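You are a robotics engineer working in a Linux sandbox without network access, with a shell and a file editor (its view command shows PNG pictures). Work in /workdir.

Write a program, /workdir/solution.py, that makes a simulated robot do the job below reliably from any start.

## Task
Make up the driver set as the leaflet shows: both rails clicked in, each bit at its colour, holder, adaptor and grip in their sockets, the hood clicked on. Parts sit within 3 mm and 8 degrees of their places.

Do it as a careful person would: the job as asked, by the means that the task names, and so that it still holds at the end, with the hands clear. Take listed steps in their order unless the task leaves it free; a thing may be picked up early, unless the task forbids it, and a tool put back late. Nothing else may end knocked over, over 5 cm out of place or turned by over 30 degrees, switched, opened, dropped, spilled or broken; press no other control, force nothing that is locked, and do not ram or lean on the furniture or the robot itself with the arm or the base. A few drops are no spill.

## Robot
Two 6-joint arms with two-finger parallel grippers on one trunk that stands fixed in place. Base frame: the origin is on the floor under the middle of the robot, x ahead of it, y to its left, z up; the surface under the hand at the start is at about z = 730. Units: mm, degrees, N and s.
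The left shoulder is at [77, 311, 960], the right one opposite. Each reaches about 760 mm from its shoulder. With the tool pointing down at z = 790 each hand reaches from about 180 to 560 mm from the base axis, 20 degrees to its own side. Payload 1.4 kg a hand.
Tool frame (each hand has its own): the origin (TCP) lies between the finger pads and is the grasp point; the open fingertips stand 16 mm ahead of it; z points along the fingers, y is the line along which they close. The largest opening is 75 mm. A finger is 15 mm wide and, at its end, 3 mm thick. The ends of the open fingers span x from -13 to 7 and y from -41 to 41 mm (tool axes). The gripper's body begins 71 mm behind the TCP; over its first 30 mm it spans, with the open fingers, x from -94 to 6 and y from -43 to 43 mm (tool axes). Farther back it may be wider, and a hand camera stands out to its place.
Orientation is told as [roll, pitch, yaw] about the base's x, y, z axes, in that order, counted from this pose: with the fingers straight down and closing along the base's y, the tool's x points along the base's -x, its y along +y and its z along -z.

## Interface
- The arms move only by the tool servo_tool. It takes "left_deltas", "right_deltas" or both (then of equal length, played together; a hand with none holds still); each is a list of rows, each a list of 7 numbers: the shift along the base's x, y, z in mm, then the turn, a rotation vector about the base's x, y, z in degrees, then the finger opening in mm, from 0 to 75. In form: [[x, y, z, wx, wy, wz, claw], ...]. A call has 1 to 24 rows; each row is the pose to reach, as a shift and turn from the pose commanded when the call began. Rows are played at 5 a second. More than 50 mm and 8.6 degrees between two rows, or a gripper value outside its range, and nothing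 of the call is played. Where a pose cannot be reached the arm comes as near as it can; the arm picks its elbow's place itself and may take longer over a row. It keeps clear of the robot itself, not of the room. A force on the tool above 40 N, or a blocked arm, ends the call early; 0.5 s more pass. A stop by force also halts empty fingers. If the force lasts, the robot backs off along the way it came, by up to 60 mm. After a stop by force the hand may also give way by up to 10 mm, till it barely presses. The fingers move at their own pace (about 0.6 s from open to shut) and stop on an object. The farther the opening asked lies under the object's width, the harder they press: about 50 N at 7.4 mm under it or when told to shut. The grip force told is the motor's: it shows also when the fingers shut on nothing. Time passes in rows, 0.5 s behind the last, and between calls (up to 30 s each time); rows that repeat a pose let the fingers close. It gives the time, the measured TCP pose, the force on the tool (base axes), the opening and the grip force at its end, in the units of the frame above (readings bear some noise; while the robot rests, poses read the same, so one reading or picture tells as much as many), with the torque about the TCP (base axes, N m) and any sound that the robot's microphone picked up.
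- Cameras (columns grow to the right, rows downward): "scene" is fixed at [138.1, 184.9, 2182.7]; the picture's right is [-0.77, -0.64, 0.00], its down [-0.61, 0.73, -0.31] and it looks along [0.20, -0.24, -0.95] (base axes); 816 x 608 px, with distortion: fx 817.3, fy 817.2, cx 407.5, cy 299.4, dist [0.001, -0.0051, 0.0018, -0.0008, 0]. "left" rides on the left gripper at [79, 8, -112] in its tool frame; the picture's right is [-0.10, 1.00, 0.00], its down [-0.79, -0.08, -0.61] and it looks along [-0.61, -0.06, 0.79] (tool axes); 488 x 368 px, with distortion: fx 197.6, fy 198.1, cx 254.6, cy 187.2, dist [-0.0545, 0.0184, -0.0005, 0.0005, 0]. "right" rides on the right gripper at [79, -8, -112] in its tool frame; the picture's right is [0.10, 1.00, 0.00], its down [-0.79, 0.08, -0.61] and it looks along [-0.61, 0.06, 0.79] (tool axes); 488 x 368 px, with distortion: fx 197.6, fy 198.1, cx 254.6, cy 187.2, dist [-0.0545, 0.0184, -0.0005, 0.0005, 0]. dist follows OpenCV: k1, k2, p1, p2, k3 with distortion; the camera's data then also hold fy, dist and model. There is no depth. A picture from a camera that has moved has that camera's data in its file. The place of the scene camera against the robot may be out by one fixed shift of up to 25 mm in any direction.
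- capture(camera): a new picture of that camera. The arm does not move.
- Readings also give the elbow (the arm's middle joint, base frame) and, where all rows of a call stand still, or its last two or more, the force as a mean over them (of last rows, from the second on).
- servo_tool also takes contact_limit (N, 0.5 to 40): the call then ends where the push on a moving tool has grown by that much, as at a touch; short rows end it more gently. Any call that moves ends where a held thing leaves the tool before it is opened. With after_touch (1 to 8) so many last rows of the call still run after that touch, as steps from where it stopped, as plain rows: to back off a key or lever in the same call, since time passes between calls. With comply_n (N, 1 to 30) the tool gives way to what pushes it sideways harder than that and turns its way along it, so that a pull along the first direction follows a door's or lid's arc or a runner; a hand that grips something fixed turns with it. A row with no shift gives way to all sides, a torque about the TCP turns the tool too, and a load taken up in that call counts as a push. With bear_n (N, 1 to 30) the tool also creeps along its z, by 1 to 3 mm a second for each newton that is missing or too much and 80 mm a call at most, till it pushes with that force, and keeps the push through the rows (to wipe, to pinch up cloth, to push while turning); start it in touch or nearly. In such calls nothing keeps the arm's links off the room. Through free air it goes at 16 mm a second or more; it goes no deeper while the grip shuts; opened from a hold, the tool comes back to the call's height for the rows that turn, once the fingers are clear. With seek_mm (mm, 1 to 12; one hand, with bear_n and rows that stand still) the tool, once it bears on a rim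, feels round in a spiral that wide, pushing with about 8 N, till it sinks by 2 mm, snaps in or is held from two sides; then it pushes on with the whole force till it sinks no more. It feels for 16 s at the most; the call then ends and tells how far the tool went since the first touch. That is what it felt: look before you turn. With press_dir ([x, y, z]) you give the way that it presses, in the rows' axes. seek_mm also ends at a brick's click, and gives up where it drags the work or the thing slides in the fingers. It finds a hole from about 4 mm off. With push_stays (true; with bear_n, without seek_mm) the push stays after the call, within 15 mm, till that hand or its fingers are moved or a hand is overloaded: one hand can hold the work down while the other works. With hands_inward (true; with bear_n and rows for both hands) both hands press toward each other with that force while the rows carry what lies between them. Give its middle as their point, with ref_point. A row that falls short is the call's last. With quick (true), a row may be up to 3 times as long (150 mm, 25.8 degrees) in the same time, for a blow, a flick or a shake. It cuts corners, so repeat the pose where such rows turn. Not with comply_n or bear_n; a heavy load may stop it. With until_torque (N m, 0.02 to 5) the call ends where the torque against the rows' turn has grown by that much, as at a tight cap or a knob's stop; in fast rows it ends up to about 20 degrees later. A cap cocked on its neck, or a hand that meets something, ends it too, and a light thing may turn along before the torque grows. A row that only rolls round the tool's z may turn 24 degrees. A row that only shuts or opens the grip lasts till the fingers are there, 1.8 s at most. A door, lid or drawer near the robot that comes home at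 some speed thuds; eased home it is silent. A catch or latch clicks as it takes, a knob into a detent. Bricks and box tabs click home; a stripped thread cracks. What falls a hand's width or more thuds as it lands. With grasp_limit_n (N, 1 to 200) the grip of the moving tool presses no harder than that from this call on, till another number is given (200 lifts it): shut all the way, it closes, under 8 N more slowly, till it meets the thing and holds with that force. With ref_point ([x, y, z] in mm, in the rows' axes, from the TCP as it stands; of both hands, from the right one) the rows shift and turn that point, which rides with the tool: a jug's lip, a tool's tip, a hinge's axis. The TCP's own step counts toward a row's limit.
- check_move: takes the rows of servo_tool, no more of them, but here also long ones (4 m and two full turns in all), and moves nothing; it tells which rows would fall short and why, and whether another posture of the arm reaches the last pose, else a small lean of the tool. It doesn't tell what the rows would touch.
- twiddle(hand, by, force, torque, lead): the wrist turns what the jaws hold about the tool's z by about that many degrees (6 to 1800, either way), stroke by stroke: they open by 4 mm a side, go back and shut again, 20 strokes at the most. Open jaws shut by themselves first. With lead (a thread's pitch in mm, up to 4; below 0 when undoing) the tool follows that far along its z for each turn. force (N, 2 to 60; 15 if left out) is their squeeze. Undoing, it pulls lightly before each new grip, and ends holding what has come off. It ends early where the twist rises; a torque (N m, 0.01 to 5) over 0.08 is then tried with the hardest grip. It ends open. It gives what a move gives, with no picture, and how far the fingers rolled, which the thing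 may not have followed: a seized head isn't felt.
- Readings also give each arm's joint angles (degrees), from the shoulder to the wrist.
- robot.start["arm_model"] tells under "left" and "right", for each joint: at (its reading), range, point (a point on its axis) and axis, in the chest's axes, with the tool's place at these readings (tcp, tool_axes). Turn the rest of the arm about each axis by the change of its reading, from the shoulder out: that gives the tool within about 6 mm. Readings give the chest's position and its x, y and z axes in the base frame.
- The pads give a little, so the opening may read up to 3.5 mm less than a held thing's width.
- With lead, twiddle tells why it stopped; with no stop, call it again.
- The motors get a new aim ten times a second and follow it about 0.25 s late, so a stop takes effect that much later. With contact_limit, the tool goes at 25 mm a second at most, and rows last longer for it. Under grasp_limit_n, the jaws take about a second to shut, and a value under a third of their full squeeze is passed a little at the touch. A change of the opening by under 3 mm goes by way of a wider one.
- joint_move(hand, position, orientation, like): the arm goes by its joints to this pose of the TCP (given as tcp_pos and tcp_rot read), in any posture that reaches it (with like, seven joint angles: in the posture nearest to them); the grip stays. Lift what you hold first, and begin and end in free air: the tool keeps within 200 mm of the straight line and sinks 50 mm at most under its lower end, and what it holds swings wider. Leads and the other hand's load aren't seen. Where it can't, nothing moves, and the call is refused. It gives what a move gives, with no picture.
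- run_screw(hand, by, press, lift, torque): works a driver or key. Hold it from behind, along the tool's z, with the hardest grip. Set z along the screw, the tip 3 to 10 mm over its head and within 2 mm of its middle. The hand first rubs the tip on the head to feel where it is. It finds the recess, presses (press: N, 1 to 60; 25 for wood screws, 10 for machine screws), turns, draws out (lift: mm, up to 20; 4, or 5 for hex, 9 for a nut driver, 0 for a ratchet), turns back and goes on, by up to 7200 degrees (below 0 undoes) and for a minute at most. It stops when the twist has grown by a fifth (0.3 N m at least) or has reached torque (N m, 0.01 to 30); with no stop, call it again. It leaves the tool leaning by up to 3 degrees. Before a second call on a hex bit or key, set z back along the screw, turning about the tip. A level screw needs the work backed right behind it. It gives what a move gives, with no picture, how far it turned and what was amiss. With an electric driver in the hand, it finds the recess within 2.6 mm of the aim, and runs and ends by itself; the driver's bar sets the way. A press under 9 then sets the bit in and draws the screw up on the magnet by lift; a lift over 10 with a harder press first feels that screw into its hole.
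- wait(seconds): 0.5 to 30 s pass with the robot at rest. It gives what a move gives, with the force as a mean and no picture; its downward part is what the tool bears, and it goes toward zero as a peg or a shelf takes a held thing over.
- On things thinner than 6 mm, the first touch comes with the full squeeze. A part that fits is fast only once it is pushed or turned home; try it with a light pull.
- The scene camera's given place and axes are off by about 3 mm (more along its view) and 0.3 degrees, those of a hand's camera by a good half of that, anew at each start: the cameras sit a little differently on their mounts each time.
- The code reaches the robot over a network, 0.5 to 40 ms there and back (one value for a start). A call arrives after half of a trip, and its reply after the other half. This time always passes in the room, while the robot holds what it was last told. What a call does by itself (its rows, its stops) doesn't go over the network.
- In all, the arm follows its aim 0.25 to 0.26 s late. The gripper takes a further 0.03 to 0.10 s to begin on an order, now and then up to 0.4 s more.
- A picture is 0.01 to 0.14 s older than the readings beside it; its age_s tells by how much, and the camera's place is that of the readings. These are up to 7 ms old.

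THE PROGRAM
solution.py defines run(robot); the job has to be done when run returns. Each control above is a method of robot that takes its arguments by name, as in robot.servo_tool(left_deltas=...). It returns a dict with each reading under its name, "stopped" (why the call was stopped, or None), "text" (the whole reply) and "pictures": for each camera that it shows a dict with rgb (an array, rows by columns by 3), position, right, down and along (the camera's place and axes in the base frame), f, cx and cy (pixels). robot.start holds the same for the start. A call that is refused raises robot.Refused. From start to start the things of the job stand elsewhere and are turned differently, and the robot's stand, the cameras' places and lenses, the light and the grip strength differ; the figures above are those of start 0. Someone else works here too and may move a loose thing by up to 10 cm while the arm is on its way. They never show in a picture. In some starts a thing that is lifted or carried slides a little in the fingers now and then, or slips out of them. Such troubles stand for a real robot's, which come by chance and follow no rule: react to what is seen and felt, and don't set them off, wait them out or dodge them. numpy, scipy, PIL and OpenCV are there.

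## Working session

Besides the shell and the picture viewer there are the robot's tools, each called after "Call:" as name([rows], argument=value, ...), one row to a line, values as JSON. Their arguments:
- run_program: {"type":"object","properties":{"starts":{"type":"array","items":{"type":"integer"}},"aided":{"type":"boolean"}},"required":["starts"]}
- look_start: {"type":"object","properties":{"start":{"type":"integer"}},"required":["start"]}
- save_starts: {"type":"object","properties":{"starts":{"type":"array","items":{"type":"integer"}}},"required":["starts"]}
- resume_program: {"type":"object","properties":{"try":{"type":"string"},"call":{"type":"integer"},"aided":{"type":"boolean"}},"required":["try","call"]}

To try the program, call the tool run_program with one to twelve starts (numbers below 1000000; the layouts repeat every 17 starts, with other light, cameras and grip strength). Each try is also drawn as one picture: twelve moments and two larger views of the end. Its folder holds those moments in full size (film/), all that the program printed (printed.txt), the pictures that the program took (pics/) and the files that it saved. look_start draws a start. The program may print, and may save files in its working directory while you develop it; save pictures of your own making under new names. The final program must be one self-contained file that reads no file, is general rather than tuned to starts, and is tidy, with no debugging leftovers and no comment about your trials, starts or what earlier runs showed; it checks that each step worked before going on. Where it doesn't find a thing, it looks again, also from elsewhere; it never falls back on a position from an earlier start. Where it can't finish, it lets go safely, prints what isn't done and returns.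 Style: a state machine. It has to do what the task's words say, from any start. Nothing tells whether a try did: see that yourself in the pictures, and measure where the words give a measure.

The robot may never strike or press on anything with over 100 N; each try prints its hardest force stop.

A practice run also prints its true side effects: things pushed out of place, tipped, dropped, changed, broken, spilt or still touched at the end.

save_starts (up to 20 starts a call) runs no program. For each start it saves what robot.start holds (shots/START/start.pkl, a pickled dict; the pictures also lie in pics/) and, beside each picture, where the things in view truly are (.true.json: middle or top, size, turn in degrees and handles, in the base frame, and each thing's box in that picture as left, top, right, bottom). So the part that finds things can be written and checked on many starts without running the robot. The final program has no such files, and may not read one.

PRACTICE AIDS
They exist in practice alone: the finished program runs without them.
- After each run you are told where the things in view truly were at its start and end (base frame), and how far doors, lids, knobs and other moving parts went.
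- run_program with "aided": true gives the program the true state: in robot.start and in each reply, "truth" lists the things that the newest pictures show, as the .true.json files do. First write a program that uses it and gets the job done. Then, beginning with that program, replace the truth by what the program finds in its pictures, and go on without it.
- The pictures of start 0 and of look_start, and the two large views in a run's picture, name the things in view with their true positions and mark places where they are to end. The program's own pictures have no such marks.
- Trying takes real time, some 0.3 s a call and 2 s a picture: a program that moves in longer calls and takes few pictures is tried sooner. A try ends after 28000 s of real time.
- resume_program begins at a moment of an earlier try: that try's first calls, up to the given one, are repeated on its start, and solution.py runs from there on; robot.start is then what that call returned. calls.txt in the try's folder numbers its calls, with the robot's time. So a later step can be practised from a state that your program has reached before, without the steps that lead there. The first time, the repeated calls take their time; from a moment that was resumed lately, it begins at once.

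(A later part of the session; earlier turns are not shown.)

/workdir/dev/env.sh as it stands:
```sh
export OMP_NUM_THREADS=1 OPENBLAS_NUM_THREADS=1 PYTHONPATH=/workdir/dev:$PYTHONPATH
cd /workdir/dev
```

Call:
run_program(starts=[212,213,214,215,216,217,218,219,220,223])

```text
start 212: the program ran to its end; ended at 792 s after 534 calls; force stops 0; side effects: none; picture: runs/048_start212/film.png
truly, at the start (base frame, mm): red collar bit middle [510.0, 180.0, 765.0], turned -90.0 degrees; orange collar bit middle [450.0, 140.0, 765.0], turned -90.0 degrees; yellow collar bit middle [510.0, 100.0, 765.0], turned -90.0 degrees; green collar bit middle [450.0, 220.0, 765.0], turned -90.0 degrees; blue collar bit middle [450.0, 100.0, 765.0], turned -90.0 degrees; purple collar bit middle [510.0, 140.0, 765.0], turned -90.0 degrees; pink collar bit middle [450.0, 180.0, 765.0], turned -90.0 degrees; white collar bit middle [510.0, 220.0, 765.0], turned -90.0 degrees; silver bit holder middle [435.0, -315.0, 767.0], turned -90.0 degrees; gold socket adaptor middle [457.0, -231.0, 762.0], turned -36.0 degrees; stubby grip middle [379.0, -408.0, 765.0], turned 50.0 degrees; bit rail middle [673.0, -21.0, 738.0], turned -92.0 degrees; bit rail middle [605.0, -118.0, 747.0], turned -56.0 degrees; clear hood middle [530.0, -335.0, 770.0], turned -90.0 degrees; driver case middle [470.0, -80.0, 749.0], turned -90.0 degrees; driver set board middle [510.0, -80.0, 742.0], turned -90.0 degrees
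truly, at the end (base frame, mm): red collar bit middle [476.0, 0.0, 773.0], turned -91.0 degrees; orange collar bit middle [476.0, -21.0, 773.0], turned -90.0 degrees; yellow collar bit middle [476.0, -43.0, 773.0], turned -91.0 degrees; green collar bit middle [476.0, -66.0, 773.0], turned -91.0 degrees; blue collar bit middle [476.0, -94.0, 773.0], turned -31.0 degrees; purple collar bit middle [476.0, -116.0, 773.0], turned -29.0 degrees; pink collar bit middle [476.0, -138.0, 773.0], turned -90.0 degrees; white collar bit middle [476.0, -159.0, 773.0], turned -90.0 degrees; silver bit holder middle [452.0, -19.0, 773.0], turned -92.0 degrees; gold socket adaptor middle [452.0, -80.0, 768.0], turned 31.0 degrees; stubby grip middle [453.0, -140.0, 771.0], turned 137.0 degrees; bit rail middle [476.0, -127.0, 753.0], turned -90.0 degrees; bit rail middle [476.0, -33.0, 753.0], turned 90.0 degrees; clear hood middle [464.0, -80.0, 776.0], turned 90.0 degrees; driver case middle [469.0, -80.0, 749.0], turned -90.0 degrees
The set is made up.

start 213: the program ran to its end; ended at 694 s after 500 calls; force stops 0; side effects: none; picture: runs/048_start213/film.png
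truly, at the start (base frame, mm): red collar bit middle [510.0, 230.0, 765.0], turned -90.0 degrees; orange collar bit middle [450.0, 190.0, 765.0], turned -90.0 degrees; yellow collar bit middle [510.0, 150.0, 765.0], turned -90.0 degrees; green collar bit middle [450.0, 270.0, 765.0], turned -90.0 degrees; blue collar bit middle [450.0, 150.0, 765.0], turned -90.0 degrees; purple collar bit middle [510.0, 190.0, 765.0], turned -90.0 degrees; pink collar bit middle [450.0, 230.0, 765.0], turned -90.0 degrees; white collar bit middle [510.0, 270.0, 765.0], turned -90.0 degrees; silver bit holder middle [435.0, -265.0, 767.0], turned -90.0 degrees; gold socket adaptor middle [414.0, -235.0, 762.0], turned 89.0 degrees; stubby grip middle [468.0, -409.0, 765.0], turned -9.0 degrees; bit rail middle [614.0, 68.0, 747.0], turned 159.0 degrees; bit rail middle [618.0, -46.0, 747.0], turned 7.0 degrees; clear hood middle [559.0, -312.0, 770.0], turned -70.0 degrees; driver case middle [470.0, -30.0, 749.0], turned -90.0 degrees; driver set board middle [510.0, -30.0, 742.0], turned -90.0 degrees
truly, at the end (base frame, mm): red collar bit middle [476.0, 49.0, 773.0], turned -28.0 degrees; orange collar bit middle [476.0, 27.0, 773.0], turned 149.0 degrees; yellow collar bit middle [476.0, 5.0, 773.0], turned -90.0 degrees; green collar bit middle [476.0, -17.0, 773.0], turned -92.0 degrees; blue collar bit middle [476.0, -45.0, 773.0], turned -90.0 degrees; purple collar bit middle [476.0, -67.0, 773.0], turned -89.0 degrees; pink collar bit middle [476.0, -89.0, 773.0], turned -90.0 degrees; white collar bit middle [476.0, -111.0, 773.0], turned -150.0 degrees; silver bit holder middle [452.0, 29.0, 773.0], turned -27.0 degrees; gold socket adaptor middle [452.0, -31.0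, 768.0], turned 29.0 degrees; stubby grip middle [452.0, -91.0, 771.0], turned 61.0 degrees; bit rail middle [476.0, -78.0, 753.0], turned 90.0 degrees; bit rail middle [476.0, 16.0, 753.0], turned 90.0 degrees; clear hood middle [464.0, -31.0, 776.0], turned 90.0 degrees; blue plug middle [458.0, 672.0, 736.0], turned -90.0 degrees
The set is made up.

start 214: the program ran to its end; ended at 668 s after 456 calls; force stops 0; side effects: none; picture: runs/048_start214/film.png
truly, at the start (base frame, mm): red collar bit middle [510.0, 230.0, 765.0], turned -90.0 degrees; orange collar bit middle [450.0, 190.0, 765.0], turned -90.0 degrees; yellow collar bit middle [510.0, 150.0, 765.0], turned -90.0 degrees; green collar bit middle [450.0, 270.0, 765.0], turned -90.0 degrees; blue collar bit middle [450.0, 150.0, 765.0], turned -90.0 degrees; purple collar bit middle [510.0, 190.0, 765.0], turned -90.0 degrees; pink collar bit middle [450.0, 230.0, 765.0], turned -90.0 degrees; white collar bit middle [510.0, 270.0, 765.0], turned -90.0 degrees; silver bit holder middle [435.0, -265.0, 767.0], turned -90.0 degrees; gold socket adaptor middle [414.0, -212.0, 762.0], turned 146.0 degrees; stubby grip middle [485.0, -425.0, 765.0], turned 3.0 degrees; bit rail middle [638.0, 40.0, 747.0], turned 0.0 degrees; bit rail middle [619.0, -193.0, 747.0], turned 94.0 degrees; clear hood middle [596.0, -338.0, 770.0], turned 2.0 degrees; blue plug middle [458.0, 672.0, 736.0], turned -90.0 degrees
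truly, at the end (base frame, mm): red collar bit middle [476.0, 49.0, 773.0], turned -91.0 degrees; orange collar bit middle [476.0, 27.0, 773.0], turned -90.0 degrees; yellow collar bit middle [476.0, 5.0, 773.0], turned -90.0 degrees; green collar bit middle [476.0, -17.0, 773.0], turned -91.0 degrees; blue collar bit middle [476.0, -45.0, 773.0], turned -91.0 degrees; purple collar bit middle [476.0, -67.0, 773.0], turned -152.0 degrees; pink collar bit middle [476.0, -89.0, 773.0], turned -90.0 degrees; white collar bit middle [476.0, -111.0, 773.0], turned -30.0 degrees; silver bit holder middle [452.0, 29.0, 773.0], turned -91.0 degrees; gold socket adaptor middle [452.0, -31.0, 768.0], turned -149.0 degrees; stubby grip middle [452.0, -91.0, 771.0], turned -47.0 degrees; bit rail middle [476.0, 16.0, 753.0], turned -90.0 degrees; bit rail middle [476.0, -78.0, 753.0], turned 90.0 degrees; clear hood middle [464.0, -31.0, 776.0], turned 90.0 degrees
The set is made up.

start 215: the program ran to its end; ended at 604 s after 425 calls; force stops 0; side effects: none; picture: runs/048_start215/film.png
truly, at the start (base frame, mm): red collar bit middle [510.0, 280.0, 765.0], turned -90.0 degrees; orange collar bit middle [450.0, 240.0, 765.0], turned -90.0 degrees; yellow collar bit middle [510.0, 200.0, 765.0], turned -90.0 degrees; green collar bit middle [450.0, 320.0, 765.0], turned -90.0 degrees; blue collar bit middle [450.0, 200.0, 765.0], turned -90.0 degrees; purple collar bit middle [510.0, 240.0, 765.0], turned -90.0 degrees; pink collar bit middle [450.0, 280.0, 765.0], turned -90.0 degrees; white collar bit middle [510.0, 320.0, 765.0], turned -90.0 degrees; silver bit holder middle [435.0, -215.0, 767.0], turned -90.0 degrees; gold socket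 adaptor middle [391.0, -97.0, 762.0], turned 104.0 degrees; stubby grip middle [389.0, -304.0, 765.0], turned -168.0 degrees; bit rail middle [572.0, 124.0, 747.0], turned -132.0 degrees; bit rail middle [593.0, -62.0, 747.0], turned -22.0 degrees; clear hood middle [556.0, -258.0, 770.0], turned -49.0 degrees; blue plug middle [458.0, 722.0, 736.0], turned -90.0 degrees
truly, at the end (base frame, mm): red collar bit middle [476.0, 99.0, 773.0], turned -150.0 degrees; orange collar bit middle [476.0, 77.0, 773.0], turned 151.0 degrees; yellow collar bit middle [476.0, 55.0, 773.0], turned -90.0 degrees; green collar bit middle [476.0, 33.0, 773.0], turned -90.0 degrees; blue collar bit middle [476.0, 5.0, 773.0], turned -90.0 degrees; purple collar bit middle [476.0, -17.0, 773.0], turned -90.0 degrees; pink collar bit middle [476.0, -39.0, 773.0], turned -91.0 degrees; white collar bit middle [476.0, -61.0, 773.0], turned -92.0 degrees; silver bit holder middle [452.0, 79.0, 773.0], turned -29.0 degrees; gold socket adaptor middle [452.0, 19.0, 768.0], turned 150.0 degrees; stubby grip middle [452.0, -41.0, 771.0], turned -119.0 degrees; bit rail middle [476.0, 66.0, 753.0], turned 90.0 degrees; bit rail middle [476.0, -28.0, 753.0], turned -90.0 degrees; clear hood middle [464.0, 19.0, 776.0], turned 90.0 degrees
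The set is made up.

start 216: the program ran to its end; ended at 809 s after 563 calls; force stops 0; side effects: none; picture: runs/048_start216/film.png
truly, at the start (base frame, mm): red collar bit middle [560.0, 280.0, 765.0], turned -90.0 degrees; orange collar bit middle [500.0, 240.0, 765.0], turned -90.0 degrees; yellow collar bit middle [560.0, 200.0, 765.0], turned -90.0 degrees; green collar bit middle [500.0, 320.0, 765.0], turned -90.0 degrees; blue collar bit middle [500.0, 200.0, 765.0], turned -90.0 degrees; purple collar bit middle [560.0, 240.0, 765.0], turned -90.0 degrees; pink collar bit middle [500.0, 280.0, 765.0], turned -90.0 degrees; white collar bit middle [560.0, 320.0, 765.0], turned -90.0 degrees; silver bit holder middle [485.0, -215.0, 767.0], turned -90.0 degrees; gold socket adaptor middle [463.0, -152.0, 762.0], turned 39.0 degrees; stubby grip middle [535.0, -356.0, 765.0], turned -14.0 degrees; bit rail middle [689.0, 104.0, 747.0], turned -113.0 degrees; bit rail middle [686.0, -68.0, 747.0], turned 32.0 degrees; clear hood middle [637.0, -237.0, 770.0], turned 180.0 degrees; blue plug middle [508.0, 722.0, 736.0], turned -90.0 degrees
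truly, at the end (base frame, mm): red collar bit middle [526.0, 100.0, 773.0], turned 153.0 degrees; orange collar bit middle [526.0, 78.0, 773.0], turned -89.0 degrees; yellow collar bit middle [526.0, 56.0, 773.0], turned -150.0 degrees; green collar bit middle [527.0, 34.0, 773.0], turned -89.0 degrees; blue collar bit middle [526.0, 6.0, 773.0], turned -90.0 degrees; purple collar bit middle [526.0, -16.0, 773.0], turned -152.0 degrees; pink collar bit middle [526.0, -38.0, 773.0], turned -90.0 degrees; white collar bit middle [526.0, -60.0, 773.0], turned -30.0 degrees; silver bit holder middle [502.0, 80.0, 773.0], turned -30.0 degrees; gold socket adaptor middle [502.0, 20.0, 768.0], turned -29.0 degrees; stubby grip middle [502.0, -40.0, 771.0], turned 46.0 degrees; bit rail middle [526.0, 67.0, 753.0], turned 90.0 degrees; bit rail middle [526.0, -27.0, 753.0], turned 90.0 degrees; clear hood middle [514.0, 20.0, 776.0], turned -90.0 degrees; blue plug middle [508.0, 722.0, 736.0], turned -90.0 degrees
The set is made up.

start 217: the program ran to its end; ended at 997 s after 683 calls; force stops 0; side effects: none; picture: runs/048_start217/film.png
truly, at the start (base frame, mm): red collar bit middle [510.0, 180.0, 765.0], turned -90.0 degrees; orange collar bit middle [450.0, 140.0, 765.0], turned -90.0 degrees; yellow collar bit middle [510.0, 100.0, 765.0], turned -90.0 degrees; green collar bit middle [450.0, 220.0, 765.0], turned -90.0 degrees; blue collar bit middle [450.0, 100.0, 765.0], turned -90.0 degrees; purple collar bit middle [510.0, 140.0, 765.0], turned -90.0 degrees; pink collar bit middle [450.0, 180.0, 765.0], turned -90.0 degrees; white collar bit middle [510.0, 220.0, 765.0], turned -90.0 degrees; silver bit holder middle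 [435.0, -315.0, 767.0], turned -90.0 degrees; gold socket adaptor middle [472.0, -270.0, 762.0], turned 19.0 degrees; stubby grip middle [348.0, -383.0, 755.0], turned 115.0 degrees; bit rail middle [578.0, 41.0, 747.0], turned -84.0 degrees; bit rail middle [589.0, -127.0, 747.0], turned -54.0 degrees; clear hood middle [542.0, -310.0, 770.0], turned 80.0 degrees; driver case middle [470.0, -80.0, 749.0], turned -90.0 degrees; driver set board middle [510.0, -80.0, 742.0], turned -90.0 degrees
truly, at the end (base frame, mm): red collar bit middle [476.0, 0.0, 773.0], turned -30.0 degrees; orange collar bit middle [476.0, -22.0, 773.0], turned -92.0 degrees; yellow collar bit middle [476.0, -43.0, 773.0], turned -151.0 degrees; green collar bit middle [476.0, -65.0, 773.0], turned -90.0 degrees; blue collar bit middle [477.0, -94.0, 773.0], turned -29.0 degrees; purple collar bit middle [477.0, -116.0, 773.0], turned -29.0 degrees; pink collar bit middle [477.0, -138.0, 773.0], turned -90.0 degrees; white collar bit middle [477.0, -160.0, 773.0], turned -91.0 degrees; silver bit holder middle [453.0, -19.0, 773.0], turned -90.0 degrees; gold socket adaptor middle [452.0, -80.0, 768.0], turned 87.0 degrees; stubby grip middle [453.0, -140.0, 771.0], turned -157.0 degrees; bit rail middle [477.0, -33.0, 753.0], turned -90.0 degrees; bit rail middle [477.0, -127.0, 753.0], turned 90.0 degrees; clear hood middle [465.0, -80.0, 776.0], turned 90.0 degrees; blue plug middle [458.0, 622.0, 736.0], turned -90.0 degrees; driver case middle [470.0, -80.0, 749.0], turned -90.0 degrees
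The set is made up.

start 218: the program ran to its end; ended at 932 s after 604 calls; force stops 0; side effects: none; picture: runs/048_start218/film.png
truly, at the start (base frame, mm): red collar bit middle [560.0, 130.0, 765.0], turned -90.0 degrees; orange collar bit middle [500.0, 90.0, 765.0], turned -90.0 degrees; yellow collar bit middle [560.0, 50.0, 765.0], turned -90.0 degrees; green collar bit middle [500.0, 170.0, 765.0], turned -90.0 degrees; blue collar bit middle [500.0, 50.0, 765.0], turned -90.0 degrees; purple collar bit middle [560.0, 90.0, 765.0], turned -90.0 degrees; pink collar bit middle [500.0, 130.0, 765.0], turned -90.0 degrees; white collar bit middle [560.0, 170.0, 765.0], turned -90.0 degrees; silver bit holder middle [485.0, -365.0, 767.0], turned -90.0 degrees; gold socket adaptor middle [469.0, -262.0, 762.0], turned -38.0 degrees; stubby grip middle [478.0, -485.0, 765.0], turned -172.0 degrees; bit rail middle [728.0, -113.0, 738.0], turned -99.0 degrees; bit rail middle [591.0, -157.0, 747.0], turned -91.0 degrees; clear hood middle [609.0, -332.0, 770.0], turned -14.0 degrees; blue plug middle [508.0, 572.0, 736.0], turned -90.0 degrees
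truly, at the end (base frame, mm): red collar bit middle [526.0, -50.0, 773.0], turned -150.0 degrees; orange collar bit middle [526.0, -72.0, 773.0], turned -30.0 degrees; yellow collar bit middle [526.0, -94.0, 773.0], turned -30.0 degrees; green collar bit middle [526.0, -116.0, 773.0], turned -150.0 degrees; blue collar bit middle [526.0, -144.0, 773.0], turned -90.0 degrees; purple collar bit middle [526.0, -166.0, 773.0], turned -150.0 degrees; pink collar bit middle [526.0, -188.0, 773.0], turned -90.0 degrees; white collar bit middle [526.0, -210.0, 773.0], turned -90.0 degrees; silver bit holder middle [502.0, -70.0, 773.0], turned -149.0 degrees; gold socket adaptor middle [502.0, -130.0, 768.0], turned 30.0 degrees; stubby grip middle [503.0, -190.0, 771.0], turned -142.0 degrees; bit rail middle [526.0, -177.0, 753.0], turned -90.0 degrees; bit rail middle [527.0, -83.0, 753.0], turned -90.0 degrees; clear hood middle [514.0, -130.0, 776.0], turned 90.0 degrees; driver case middle [519.0, -130.0, 749.0], turned -90.0 degrees
The set is made up.

start 219: the program ran to its end; ended at 882 s after 603 calls; force stops 0; side effects: none; picture: runs/048_start219/film.png
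truly, at the start (base frame, mm): red collar bit middle [510.0, 130.0, 765.0], turned -90.0 degrees; orange collar bit middle [450.0, 90.0, 765.0], turned -90.0 degrees; yellow collar bit middle [510.0, 50.0, 765.0], turned -90.0 degrees; green collar bit middle [450.0, 170.0, 765.0], turned -90.0 degrees; blue collar bit middle [450.0, 50.0, 765.0], turned -90.0 degrees; purple collar bit middle [510.0, 90.0, 765.0], turned -90.0 degrees; pink collar bit middle [450.0, 130.0, 765.0], turned -90.0 degrees; white collar bit middle [510.0, 170.0, 765.0], turned -90.0 degrees; silver bit holder middle [435.0, -365.0, 767.0], turned -90.0 degrees; gold socket adaptor middle [477.0, -288.0, 762.0], turned -147.0 degrees; stubby grip middle [390.0, -457.0, 765.0], turned 102.0 degrees; bit rail middle [643.0, -64.0, 747.0], turned -132.0 degrees; bit rail middle [663.0, -157.0, 743.0], turned 104.0 degrees; clear hood middle [596.0, -366.0, 770.0], turned 66.0 degrees; driver case middle [470.0, -130.0, 749.0], turned -90.0 degrees; driver set board middle [510.0, -130.0, 742.0], turned -90.0 degrees
truly, at the end (base frame, mm): red collar bit middle [476.0, -50.0, 773.0], turned -89.0 degrees; orange collar bit middle [476.0, -72.0, 773.0], turned -89.0 degrees; yellow collar bit middle [477.0, -94.0, 773.0], turned -30.0 degrees; green collar bit middle [477.0, -116.0, 773.0], turned -28.0 degrees; blue collar bit middle [476.0, -144.0, 773.0], turned -89.0 degrees; purple collar bit middle [476.0, -166.0, 773.0], turned -28.0 degrees; pink collar bit middle [477.0, -188.0, 773.0], turned -29.0 degrees; white collar bit middle [476.0, -209.0, 773.0], turned -29.0 degrees; silver bit holder middle [453.0, -69.0, 773.0], turned -90.0 degrees; gold socket adaptor middle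 [452.0, -130.0, 768.0], turned 150.0 degrees; stubby grip middle [453.0, -190.0, 771.0], turned -167.0 degrees; bit rail middle [476.0, -83.0, 753.0], turned -89.0 degrees; bit rail middle [477.0, -177.0, 753.0], turned -90.0 degrees; clear hood middle [464.0, -130.0, 776.0], turned 90.0 degrees; blue plug middle [458.0, 572.0, 736.0], turned -90.0 degrees; driver case middle [469.0, -130.0, 749.0], turned -90.0 degrees
The set is made up.

start 220: the program ran to its end; ended at 742 s after 511 calls; force stops 0; side effects: none; picture: runs/048_start220/film.png
truly, at the start (base frame, mm): red collar bit middle [510.0, 280.0, 765.0], turned -90.0 degrees; orange collar bit middle [450.0, 240.0, 765.0], turned -90.0 degrees; yellow collar bit middle [510.0, 200.0, 765.0], turned -90.0 degrees; green collar bit middle [450.0, 320.0, 765.0], turned -90.0 degrees; blue collar bit middle [450.0, 200.0, 765.0], turned -90.0 degrees; purple collar bit middle [510.0, 240.0, 765.0], turned -90.0 degrees; pink collar bit middle [450.0, 280.0, 765.0], turned -90.0 degrees; white collar bit middle [510.0, 320.0, 765.0], turned -90.0 degrees; silver bit holder middle [435.0, -215.0, 767.0], turned -90.0 degrees; gold socket adaptor middle [405.0, -183.0, 762.0], turned 144.0 degrees; stubby grip middle [480.0, -302.0, 765.0], turned -69.0 degrees; bit rail middle [630.0, 47.0, 747.0], turned -61.0 degrees; bit rail middle [585.0, -111.0, 747.0], turned 129.0 degrees; clear hood middle [590.0, -268.0, 770.0], turned 84.0 degrees; driver case middle [470.0, 20.0, 749.0], turned -90.0 degrees; driver set board middle [510.0, 20.0, 742.0], turned -90.0 degrees
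truly, at the end (base frame, mm): red collar bit middle [476.0, 100.0, 773.0], turned 151.0 degrees; orange collar bit middle [477.0, 78.0, 773.0], turned -90.0 degrees; yellow collar bit middle [477.0, 56.0, 773.0], turned 150.0 degrees; green collar bit middle [477.0, 34.0, 773.0], turned -90.0 degrees; blue collar bit middle [476.0, 6.0, 773.0], turned -89.0 degrees; purple collar bit middle [476.0, -16.0, 773.0], turned -87.0 degrees; pink collar bit middle [476.0, -38.0, 773.0], turned -90.0 degrees; white collar bit middle [476.0, -60.0, 773.0], turned -90.0 degrees; silver bit holder middle [452.0, 80.0, 773.0], turned -91.0 degrees; gold socket adaptor middle [452.0, 19.0, 768.0], turned -149.0 degrees; stubby grip middle [453.0, -41.0, 771.0], turned -2.0 degrees; bit rail middle [476.0, 67.0, 753.0], turned -90.0 degrees; bit rail middle [476.0, -27.0, 753.0], turned -90.0 degrees; clear hood middle [464.0, 20.0, 776.0], turned 90.0 degrees
The set is made up.

start 223: the program ran to its end; ended at 698 s after 479 calls; force stops 0; side effects: none; picture: runs/048_start223/film.png
truly, at the start (base frame, mm): red collar bit middle [560.0, 230.0, 765.0], turned -90.0 degrees; orange collar bit middle [500.0, 190.0, 765.0], turned -90.0 degrees; yellow collar bit middle [560.0, 150.0, 765.0], turned -90.0 degrees; green collar bit middle [500.0, 270.0, 765.0], turned -90.0 degrees; blue collar bit middle [500.0, 150.0, 765.0], turned -90.0 degrees; purple collar bit middle [560.0, 190.0, 765.0], turned -90.0 degrees; pink collar bit middle [500.0, 230.0, 765.0], turned -90.0 degrees; white collar bit middle [560.0, 270.0, 765.0], turned -90.0 degrees; silver bit holder middle [485.0, -265.0, 767.0], turned -90.0 degrees; gold socket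 adaptor middle [411.0, -137.0, 752.0], turned 133.0 degrees; stubby grip middle [401.0, -331.0, 755.0], turned -176.0 degrees; bit rail middle [663.0, 7.0, 747.0], turned -8.0 degrees; bit rail middle [622.0, -50.0, 747.0], turned -19.0 degrees; clear hood middle [561.0, -298.0, 770.0], turned -72.0 degrees; driver case middle [520.0, -30.0, 749.0], turned -90.0 degrees; driver set board middle [560.0, -30.0, 742.0], turned -90.0 degrees
truly, at the end (base frame, mm): red collar bit middle [526.0, 50.0, 773.0], turned -93.0 degrees; orange collar bit middle [526.0, 28.0, 773.0], turned -90.0 degrees; yellow collar bit middle [526.0, 6.0, 773.0], turned -152.0 degrees; green collar bit middle [526.0, -16.0, 773.0], turned -91.0 degrees; blue collar bit middle [526.0, -44.0, 773.0], turned -90.0 degrees; purple collar bit middle [526.0, -66.0, 773.0], turned -90.0 degrees; pink collar bit middle [526.0, -88.0, 773.0], turned -30.0 degrees; white collar bit middle [526.0, -110.0, 773.0], turned -91.0 degrees; silver bit holder middle [502.0, 30.0, 773.0], turned -30.0 degrees; gold socket adaptor middle [502.0, -30.0, 768.0], turned -151.0 degrees; stubby grip middle [502.0, -90.0, 771.0], turned 94.0 degrees; bit rail middle [526.0, -77.0, 753.0], turned -90.0 degrees; bit rail middle [526.0, 17.0, 753.0], turned 91.0 degrees; clear hood middle [514.0, -30.0, 776.0], turned 90.0 degrees; blue plug middle [508.0, 672.0, 736.0], turned -90.0 degrees
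The set is made up.
```

```bash
cd /workdir; cmp solution.py final_v048.py && echo same; for s in 212 213 214 215 216 217 218 219 220 223; do d=runs/048_start$s; echo $s $(wc -l < $d/calls.txt) joint_move=$(grep -c joint_move $d/calls.txt) $(awk '{$1="";$2="";$3="";print}' $d/calls.txt | sort | uniq -c | tr '\n' ';'); done; ls runs/048_start217 runs/048_start217/film; ls runs/048_start217/pics | wc -l; cat dev/sheet.py
```

```text
same
212 534 joint_move=0 160 capture; 374 servo_tool;
213 500 joint_move=0 152 capture; 348 servo_tool;
214 456 joint_move=0 155 capture; 301 servo_tool;
215 425 joint_move=0 137 capture; 288 servo_tool;
216 563 joint_move=0 175 capture; 388 servo_tool;
217 683 joint_move=1 188 capture; 1 joint_move; 494 servo_tool;
218 604 joint_move=0 194 capture; 410 servo_tool;
219 603 joint_move=0 179 capture; 424 servo_tool;
220 511 joint_move=0 165 capture; 346 servo_tool;
223 479 joint_move=0 149 capture; 330 servo_tool;
runs/048_start217:
calls.txt
film
film.png
pics
printed.txt
solution.py

runs/048_start217/film:
00_0s.png
01_36s.png
02_79s.png
03_125s.png
04_177s.png
05_248s.png
06_309s.png
07_431s.png
08_593s.png
09_734s.png
10_863s.png
11_997s.png
382
import cv2,glob,numpy as np,re,sys
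run,a,b=sys.argv[1],int(sys.argv[2]),int(sys.argv[3]);step=int(sys.argv[4]);cols=int(sys.argv[5]);out=sys.argv[6] if len(sys.argv)>6 else 'a'
F=sorted((int(re.match(r'\d+',f.split('/')[-1])[0]),f) for f in glob.glob(f'/workdir/runs/{run}/pics/*.png'))
F=[(n,f) for n,f in F if a<=n<=b][::step];w=1950//cols
ims=[]
for n,f in F:
    im=cv2.imread(f)[:300].astype(float);im=(255*(im/max(np.percentile(im[:200],99),60)).clip(0,1)**.75).astype('uint8')
    im=cv2.resize(im,(w,w*300//488),interpolation=cv2.INTER_CUBIC);cv2.putText(im,f.split('/')[-1][:-4],(2,14),0,.5,(0,255,255),1);ims.append(im)
while len(ims)%cols: ims.append(0*ims[0])
cv2.imwrite(f'/workdir/v/{out}.png',np.vstack([np.hstack(ims[i:i+cols]) for i in range(0,len(ims),cols)]));print(len(F))
```

View /workdir/runs/048_start217/film.png

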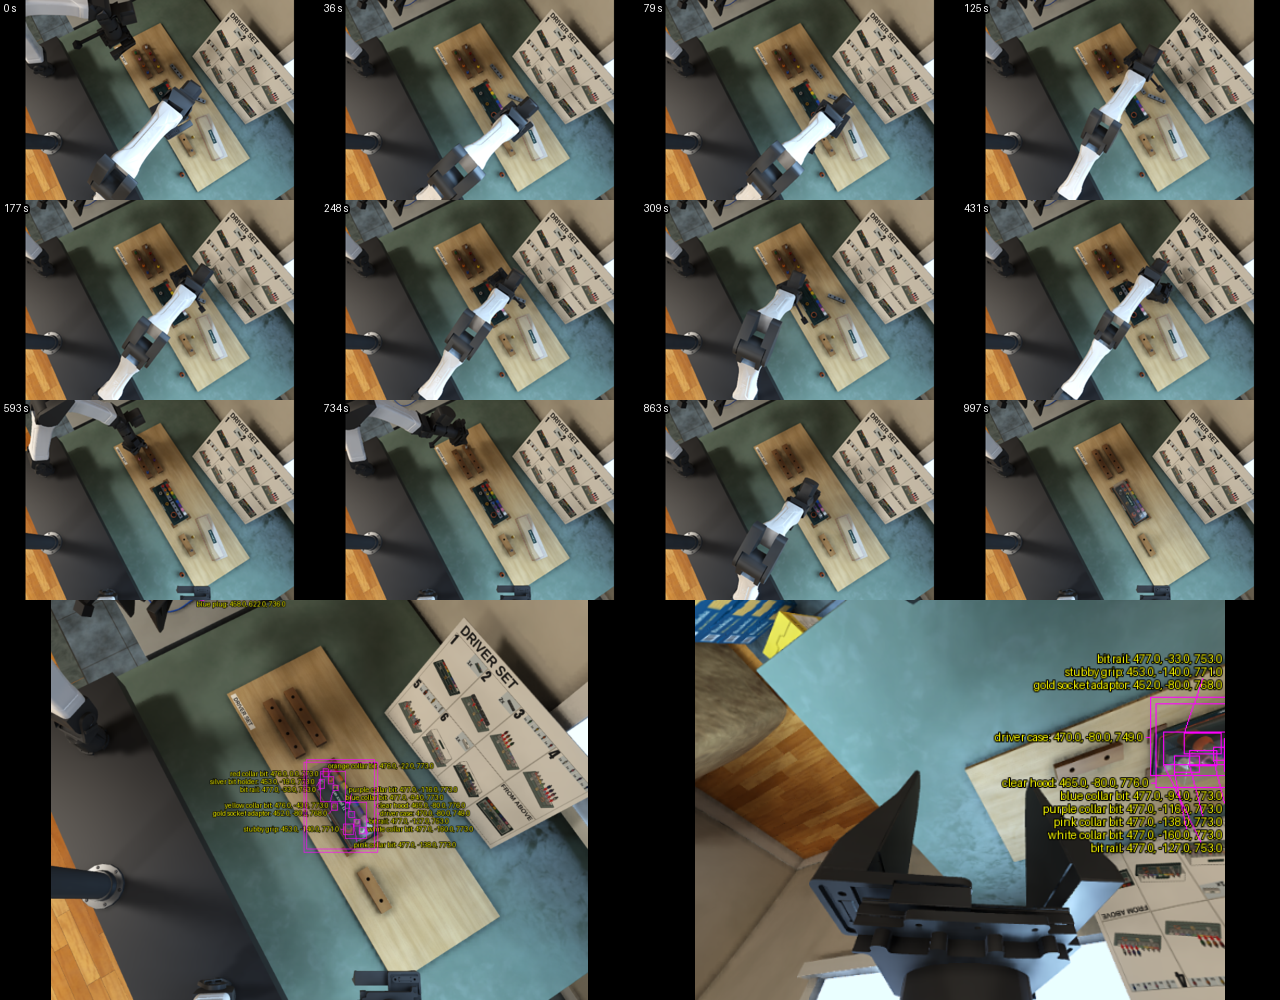

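```bash
. /workdir/dev/env.sh; grep -n -B3 -A2 joint_move /workdir/runs/048_start217/calls.txt; ls /workdir/runs/048_start217/pics | grep png | sed -n '1,75p' | tr '\n' ' '; python3 sheet.py 048_start217 8 78 2 6
```

```text
253-253 409.0 s servo_tool
254-254 410.3 s servo_tool
255-255 414.8 s servo_tool
256:256 415.7 s joint_move
257-257 416.4 s servo_tool
258-258 418.6 s servo_tool
000_left.png 000_right.png 000_scene.png 001_scene.png 006_left.png 008_left.png 009_left.png 012_left.png 018_right.png 020_right.png 021_right.png 024_right.png 026_right.png 029_right.png 031_right.png 034_right.png 038_left.png 044_right.png 046_right.png 049_right.png 051_right.png 054_right.png 056_right.png 059_right.png 061_right.png 065_right.png 068_right.png 082_right.png 086_right.png 089_right.png 099_right.png 109_right.png 123_right.png 125_right.png 135_right.png 145_right.png 159_right.png 161_right.png 164_right.png 180_right.png 184_right.png 186_right.png 196_right.png 211_right.png 213_right.png 215_right.png 218_right.png 231_right.png 233_right.png 242_right.png 252_right.png 268_left.png 271_left.png 274_left.png 276_left.png 278_left.png 282_left.png 285_left.png 289_left.png 298_right.png 300_right.png 310_right.png 314_right.png 320_right.png 325_right.png 327_right.png 330_right.png 339_right.png 343_right.png 349_left.png 351_left.png 355_left.png 357_left.png 359_left.png 365_left.png 11
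```

View /workdir/v/a.png

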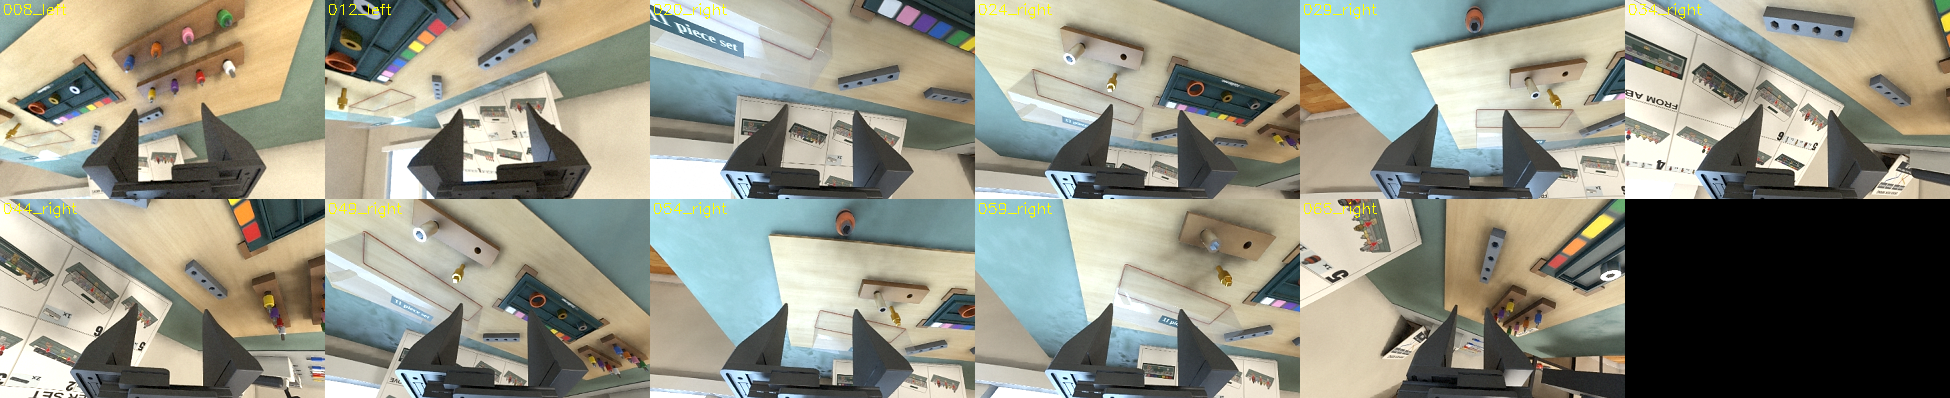

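```bash
. /workdir/dev/env.sh; python3 sheet.py 048_start217 66 345 1 7
```

```text
43
```

View /workdir/v/a.png

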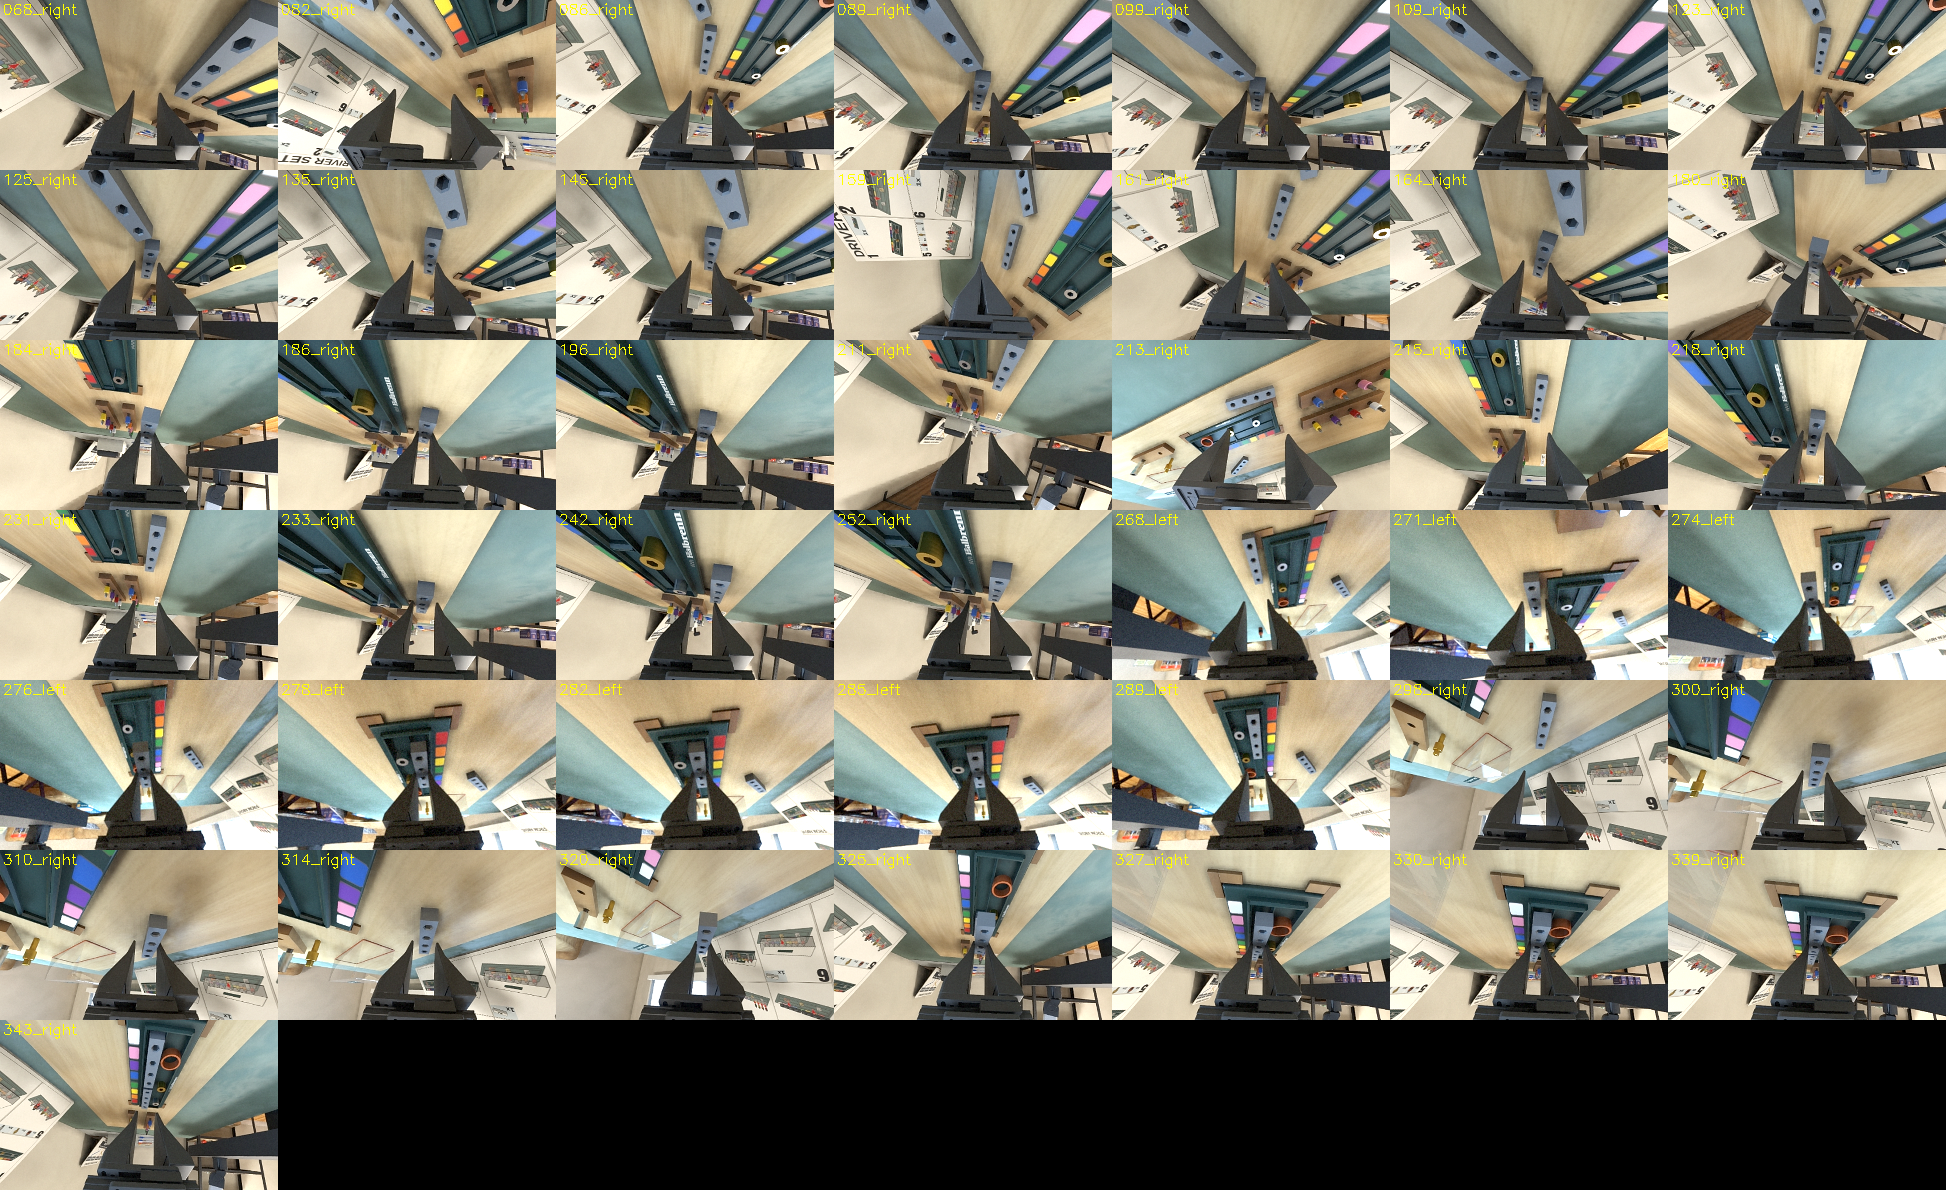

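```bash
cd /workdir; python3 - <<'EOF'
import cv2,glob,numpy as np
ims=[]
for s in (212,213,214,215,216,217,218,219,220,223):
    f=sorted(glob.glob(f'runs/048_start{s}/film/*.png'))[-1]
    im=cv2.imread(f); im=cv2.resize(im,(640,477),interpolation=cv2.INTER_AREA)
    im=(255*(im/max(np.percentile(im,99),60)).clip(0,1)**.8).astype('uint8')
    cv2.putText(im,str(s),(4,24),0,.8,(0,255,255),2); ims.append(im)
ims+= [0*ims[0]]*2
cv2.imwrite('v/ends.png',np.vstack([np.hstack(ims[i:i+3]) for i in range(0,12,3)]))
EOF
cat runs/048_start2*/printed.txt | sort | uniq -c; head -20 solution.py; grep -n -i "start [0-9]\|trial\|earlier run\|debug" solution.py
```

```text
     10 The set is made up.
"""Makes up the driver set: two rails, eight bits, holder, adaptor and grip, and the hood on top.

Solid models of the things are fitted to the hand cameras' pictures. That tells where the parts are, where the
hand truly is against the case, and how a part sits in the jaws. A planner picks hand and grasp, and puts a part
down to take it anew where one grasp does not lead to its seat. The job itself is the state machine at the end.
"""

import collections
import copy
import enum
import functools
import itertools

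import cv2
import numpy as np
from scipy.linalg import block_diag
from scipy.optimize import linprog
from scipy.spatial.transform import Rotation
from scipy.stats import qmc

1102:        trial = Body(part.outline, frame)
1104:            level = nudged(trial.frame, np.r_[0, 0, 0, np.degrees(np.cross(trial.frame[:3, :3] @ frame[2, :3], EZ))])
1109:            trial.frame = laid[len(laid) // 2]
1111:            sweep(self.rest, [trial], trial, frames, 1.5)
1112:        return part.doubles(trial.frame)
1116:        trial, leans = Body(part.shape, hole), lattice(range(-12, 13, 2), range(-12, 13, 2), [0])
1118:        sweep(self.rest, [body.backdrop() for body in self.bodies] + [trial], trial, frames, 1.5)
1119:        return trial.frame
1129:        trial = Body(part.shape, start, play if askew else part.resting_play(start, 0.7 if in_hole else 3, 6))
1130:        scene = [body.backdrop() for body in self.bodies] + [trial]
1132:            search(self.view, scene, trial, rounds=(2.0, 1.2))
1134:        if askew and not in_hole and trial.match > 0.5:     # one view leaves its depth open: it is where it would rest
1135:            ray = unit(carry(trial.frame, part.middle) - self.view.camera[:3, 3])
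1136:            trial.frame = min((shifted(trial.frame, ray * depth) for depth in range(-9, 16, 3)),
1139:        cloud, trial.centre = carry(trial.frame, part.shape.cloud), carry(trial.frame, part.middle)
1140:        trial.in_hole, trial.askew, trial.rivals = in_hole, askew, []
1141:        trial.among = not in_hole and self.ground.under(cloud[cloud[:, 2] < cloud[:, 2].min() + 5]).max() > self.top + 4
1142:        trial.colour = self.likeness(evidence, trial.frame[None])[0]
1143:        drop = 0 if in_hole else self.drop(part, trial.frame)
1145:        trial.merit = trial.match + min(len(evidence[0]) / 50, 0.5) * np.clip(trial.colour, in_hole - 1, 1) - oddity
1146:        trial.rank = trial.merit + 0.3 * np.log1p(trial.seen * trial.match) - 0.3 * askew
1147:        trial.credible = self.credible(part, trial)
1148:        return trial
1150:    def credible(self, part, trial):
1152:        cloud = carry(trial.frame, part.shape.cloud)
1154:        trial.sight = self.open[pixels[:, 1], pixels[:, 0]].mean()
1156:        hidden = np.all([self.view.cast([trial], self.known.pixels + side * self.known.across)[2] == 0
1158:        trial.through = 0 if trial.in_hole else self.confirmed[hidden].sum() / (np.sum(hidden) + 4 + trial.seen / 10)
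1159:        if trial.among and (trial.through > 0.25 or reach > CLOSE_SIGHT or trial.seen < 20):
1161:        return (trial.sight > 0.7 and reach < SIGHT and trial.seen > 8
1162:                and trial.match > 0.25 + min(trial.seen, 100) / 300 and trial.merit > 0.7
1163:                and (trial.through < 0.35 or trial.match > 0.8 or trial.merit > 1.1))
1176:        trials = [self.settle(part, hole, evidence, True) for hole in holes[scores > enough]]
1177:        if isinstance(part, Peg) and part.last_place is not None and not any(trial.credible for trial in trials):
1179:            trials += [self.settle(part, self.tilted(part, hole), evidence, True, True) for hole in holes[near]]
1180:        return max((trial for trial in trials if trial.credible), key=lambda trial: trial.merit, default=None)
1193:            trial = Body(part.outline, frames[k])
1195:                nearby = self.around(part, trial.frame, count, shift, spin)
1196:                edges = sweep(self.rest, others + [trial], trial, nearby, 1.5)
1197:            yield edges + 0.25 * min(self.likeness(evidence, trial.frame[None])[0], 1), trial.frame
1209:            trials = [self.settle(part, start, evidence) for start in part.doubles(frame)]
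1213:            if np.abs(around - floor).max() > 4 and 0.3 < max(trial.match for trial in trials) < 0.85:
1214:                trials += [self.settle(part, start, evidence, askew=True) for start in self.leaning(part, frame)]
1215:            yield from trials
1223:        trials = [self.settle(part, frame, evidence, askew=askew) for frame, askew, _ in part.rivals]
1224:        for trial, (*_, handicap) in zip(trials, part.rivals):
1225:            trial.rank += (0.6 - handicap) / 2
1226:        if isinstance(part, Peg) and trials:
1227:            trials += [self.settle(part, frame, evidence, askew=trials[0].askew)
1228:                       for frame in part.doubles(trials[0].frame)[1:]]
1229:        if not any(trial.credible and trial.match > 0.68 and not trial.askew for trial in trials):
1230:            trials += self.fits_on_floors(part, evidence, anywhere)
1231:        trials.sort(key=lambda trial: -trial.rank)
1232:        best = next((trial for trial in trials if trial.credible and (anywhere or not trial.among)), None)
1233:        near = [trial for trial in trials if best and length(trial.centre - best.centre) < 30]
1236:        if isinstance(part, Peg) and trials[0].rank > near[0].rank + 0.25:
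1238:        for trial in near:
1239:            if trial.rank > best.rank - 0.6 and len(best.rivals) < 8 and all(
1240:                    length(step_between(trial.frame, rival[0])) > 8 for rival in best.rivals):
1241:                best.rivals.append((trial.frame, trial.askew, best.rank - trial.rank))
1259:                for other, trial in fits.items():
1260:                    if trial and covered[self.widened(self.view.cast([trial], self.grid)[2] == 0)].any():
1774:                trial = Body(part.shape, part.anchor, held_play(arm, *spreads), on_hand=True)
1776:                    fit([view.fixed()], others + [trial], (4.0,), {trial: part.anchor})
1778:                    search(view, others + [trial], trial, (2.5, 1.5))
1779:                fit([view.fixed()], others + [trial], (2.5, 1.5), {trial: part.anchor})
1780:                rise = up @ (carry(trial.frame, part.middle) - carry(part.anchor, part.middle))
1781:                if (rise < (2.5 if isinstance(part, Peg) else 6 + 4 * (trial.match > 0.6))
1782:                        and carry(trial.frame, part.shape.cloud)[:, 2].min() < TIP - 2
1783:                        and trial.match > max(part.match + margin + handicap, 0.45)
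1784:                        and trial.seen * trial.match > part.seen * part.match + 1.5):
1785:                    better.append((trial.match - handicap, trial))
1787:                trial = max(better, key=lambda pair: pair[0])[1]
1788:                part.frame = part.anchor = trial.frame
1789:                part.seen, part.match = trial.seen, trial.match
1805:        for part, trial in finder.assign(missing, self.sought):
1806:            moved = np.inf if part.frame is None else length(carry(trial.frame, part.middle) - part.centre)
1807:            if part in doubted and moved > 10 and trial.match < part.match + 0.1:
1809:            stayed = moved < 5 and trial.frame[2, 2] * part.frame[2, 2] > 0.9
1811:            if stayed and isinstance(part, Peg) and not (trial.askew or part.askew):
1812:                trial.frame = pose(trial.frame[:3, 3], part.frame[:3, :3])
1813:            elif isinstance(part, Peg) and (moved > 5 or trial.frame[:3, 2] @ part.frame[:3, 2] < 0.9):
1814:                part.lead = 0.0 if trial.frame[2, 2] < 0.9 else None
1816:                trial.frame = part.like_before(trial.frame)
1819:            part.keyed = (trial.in_hole or (stayed and part.keyed)) and not trial.askew
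1820:            part.frame, part.askew, part.rivals, part.found = trial.frame, trial.askew, trial.rivals, True
1821:            part.match = trial.match
1830:        trials = [Body(peg.shape, frame, np.array([1, 1, 1, 1, 1, 1.0]), peg.on_hand)
1832:        for trial in trials:
1833:            fit([view.fixed()], [body.backdrop() for body in bodies if body is not peg] + [trial], (2.5, 1.5))
1834:        if min(trial.seen for trial in trials) > 12:
1835:            peg.lead += trials[0].match - trials[1].match
1837:            peg.lead, peg.frame, peg.match, peg.rivals = -peg.lead, peg.frame @ peg.reverse, trials[1].match, []
1863:            trial = Body(part.shape, seat, np.array([1, 1, 3, 2, 2, 2]))
1864:            fit([view], others + [trial], (4.0, 2.0, 1.5))
1865:            if trial.seen > 12:
1866:                off = carry(trial.frame, part.middle) - carry(seat, part.middle)
1867:                told[part] = np.r_[presence(view, others, trial, gain) + trial.match, off]
```

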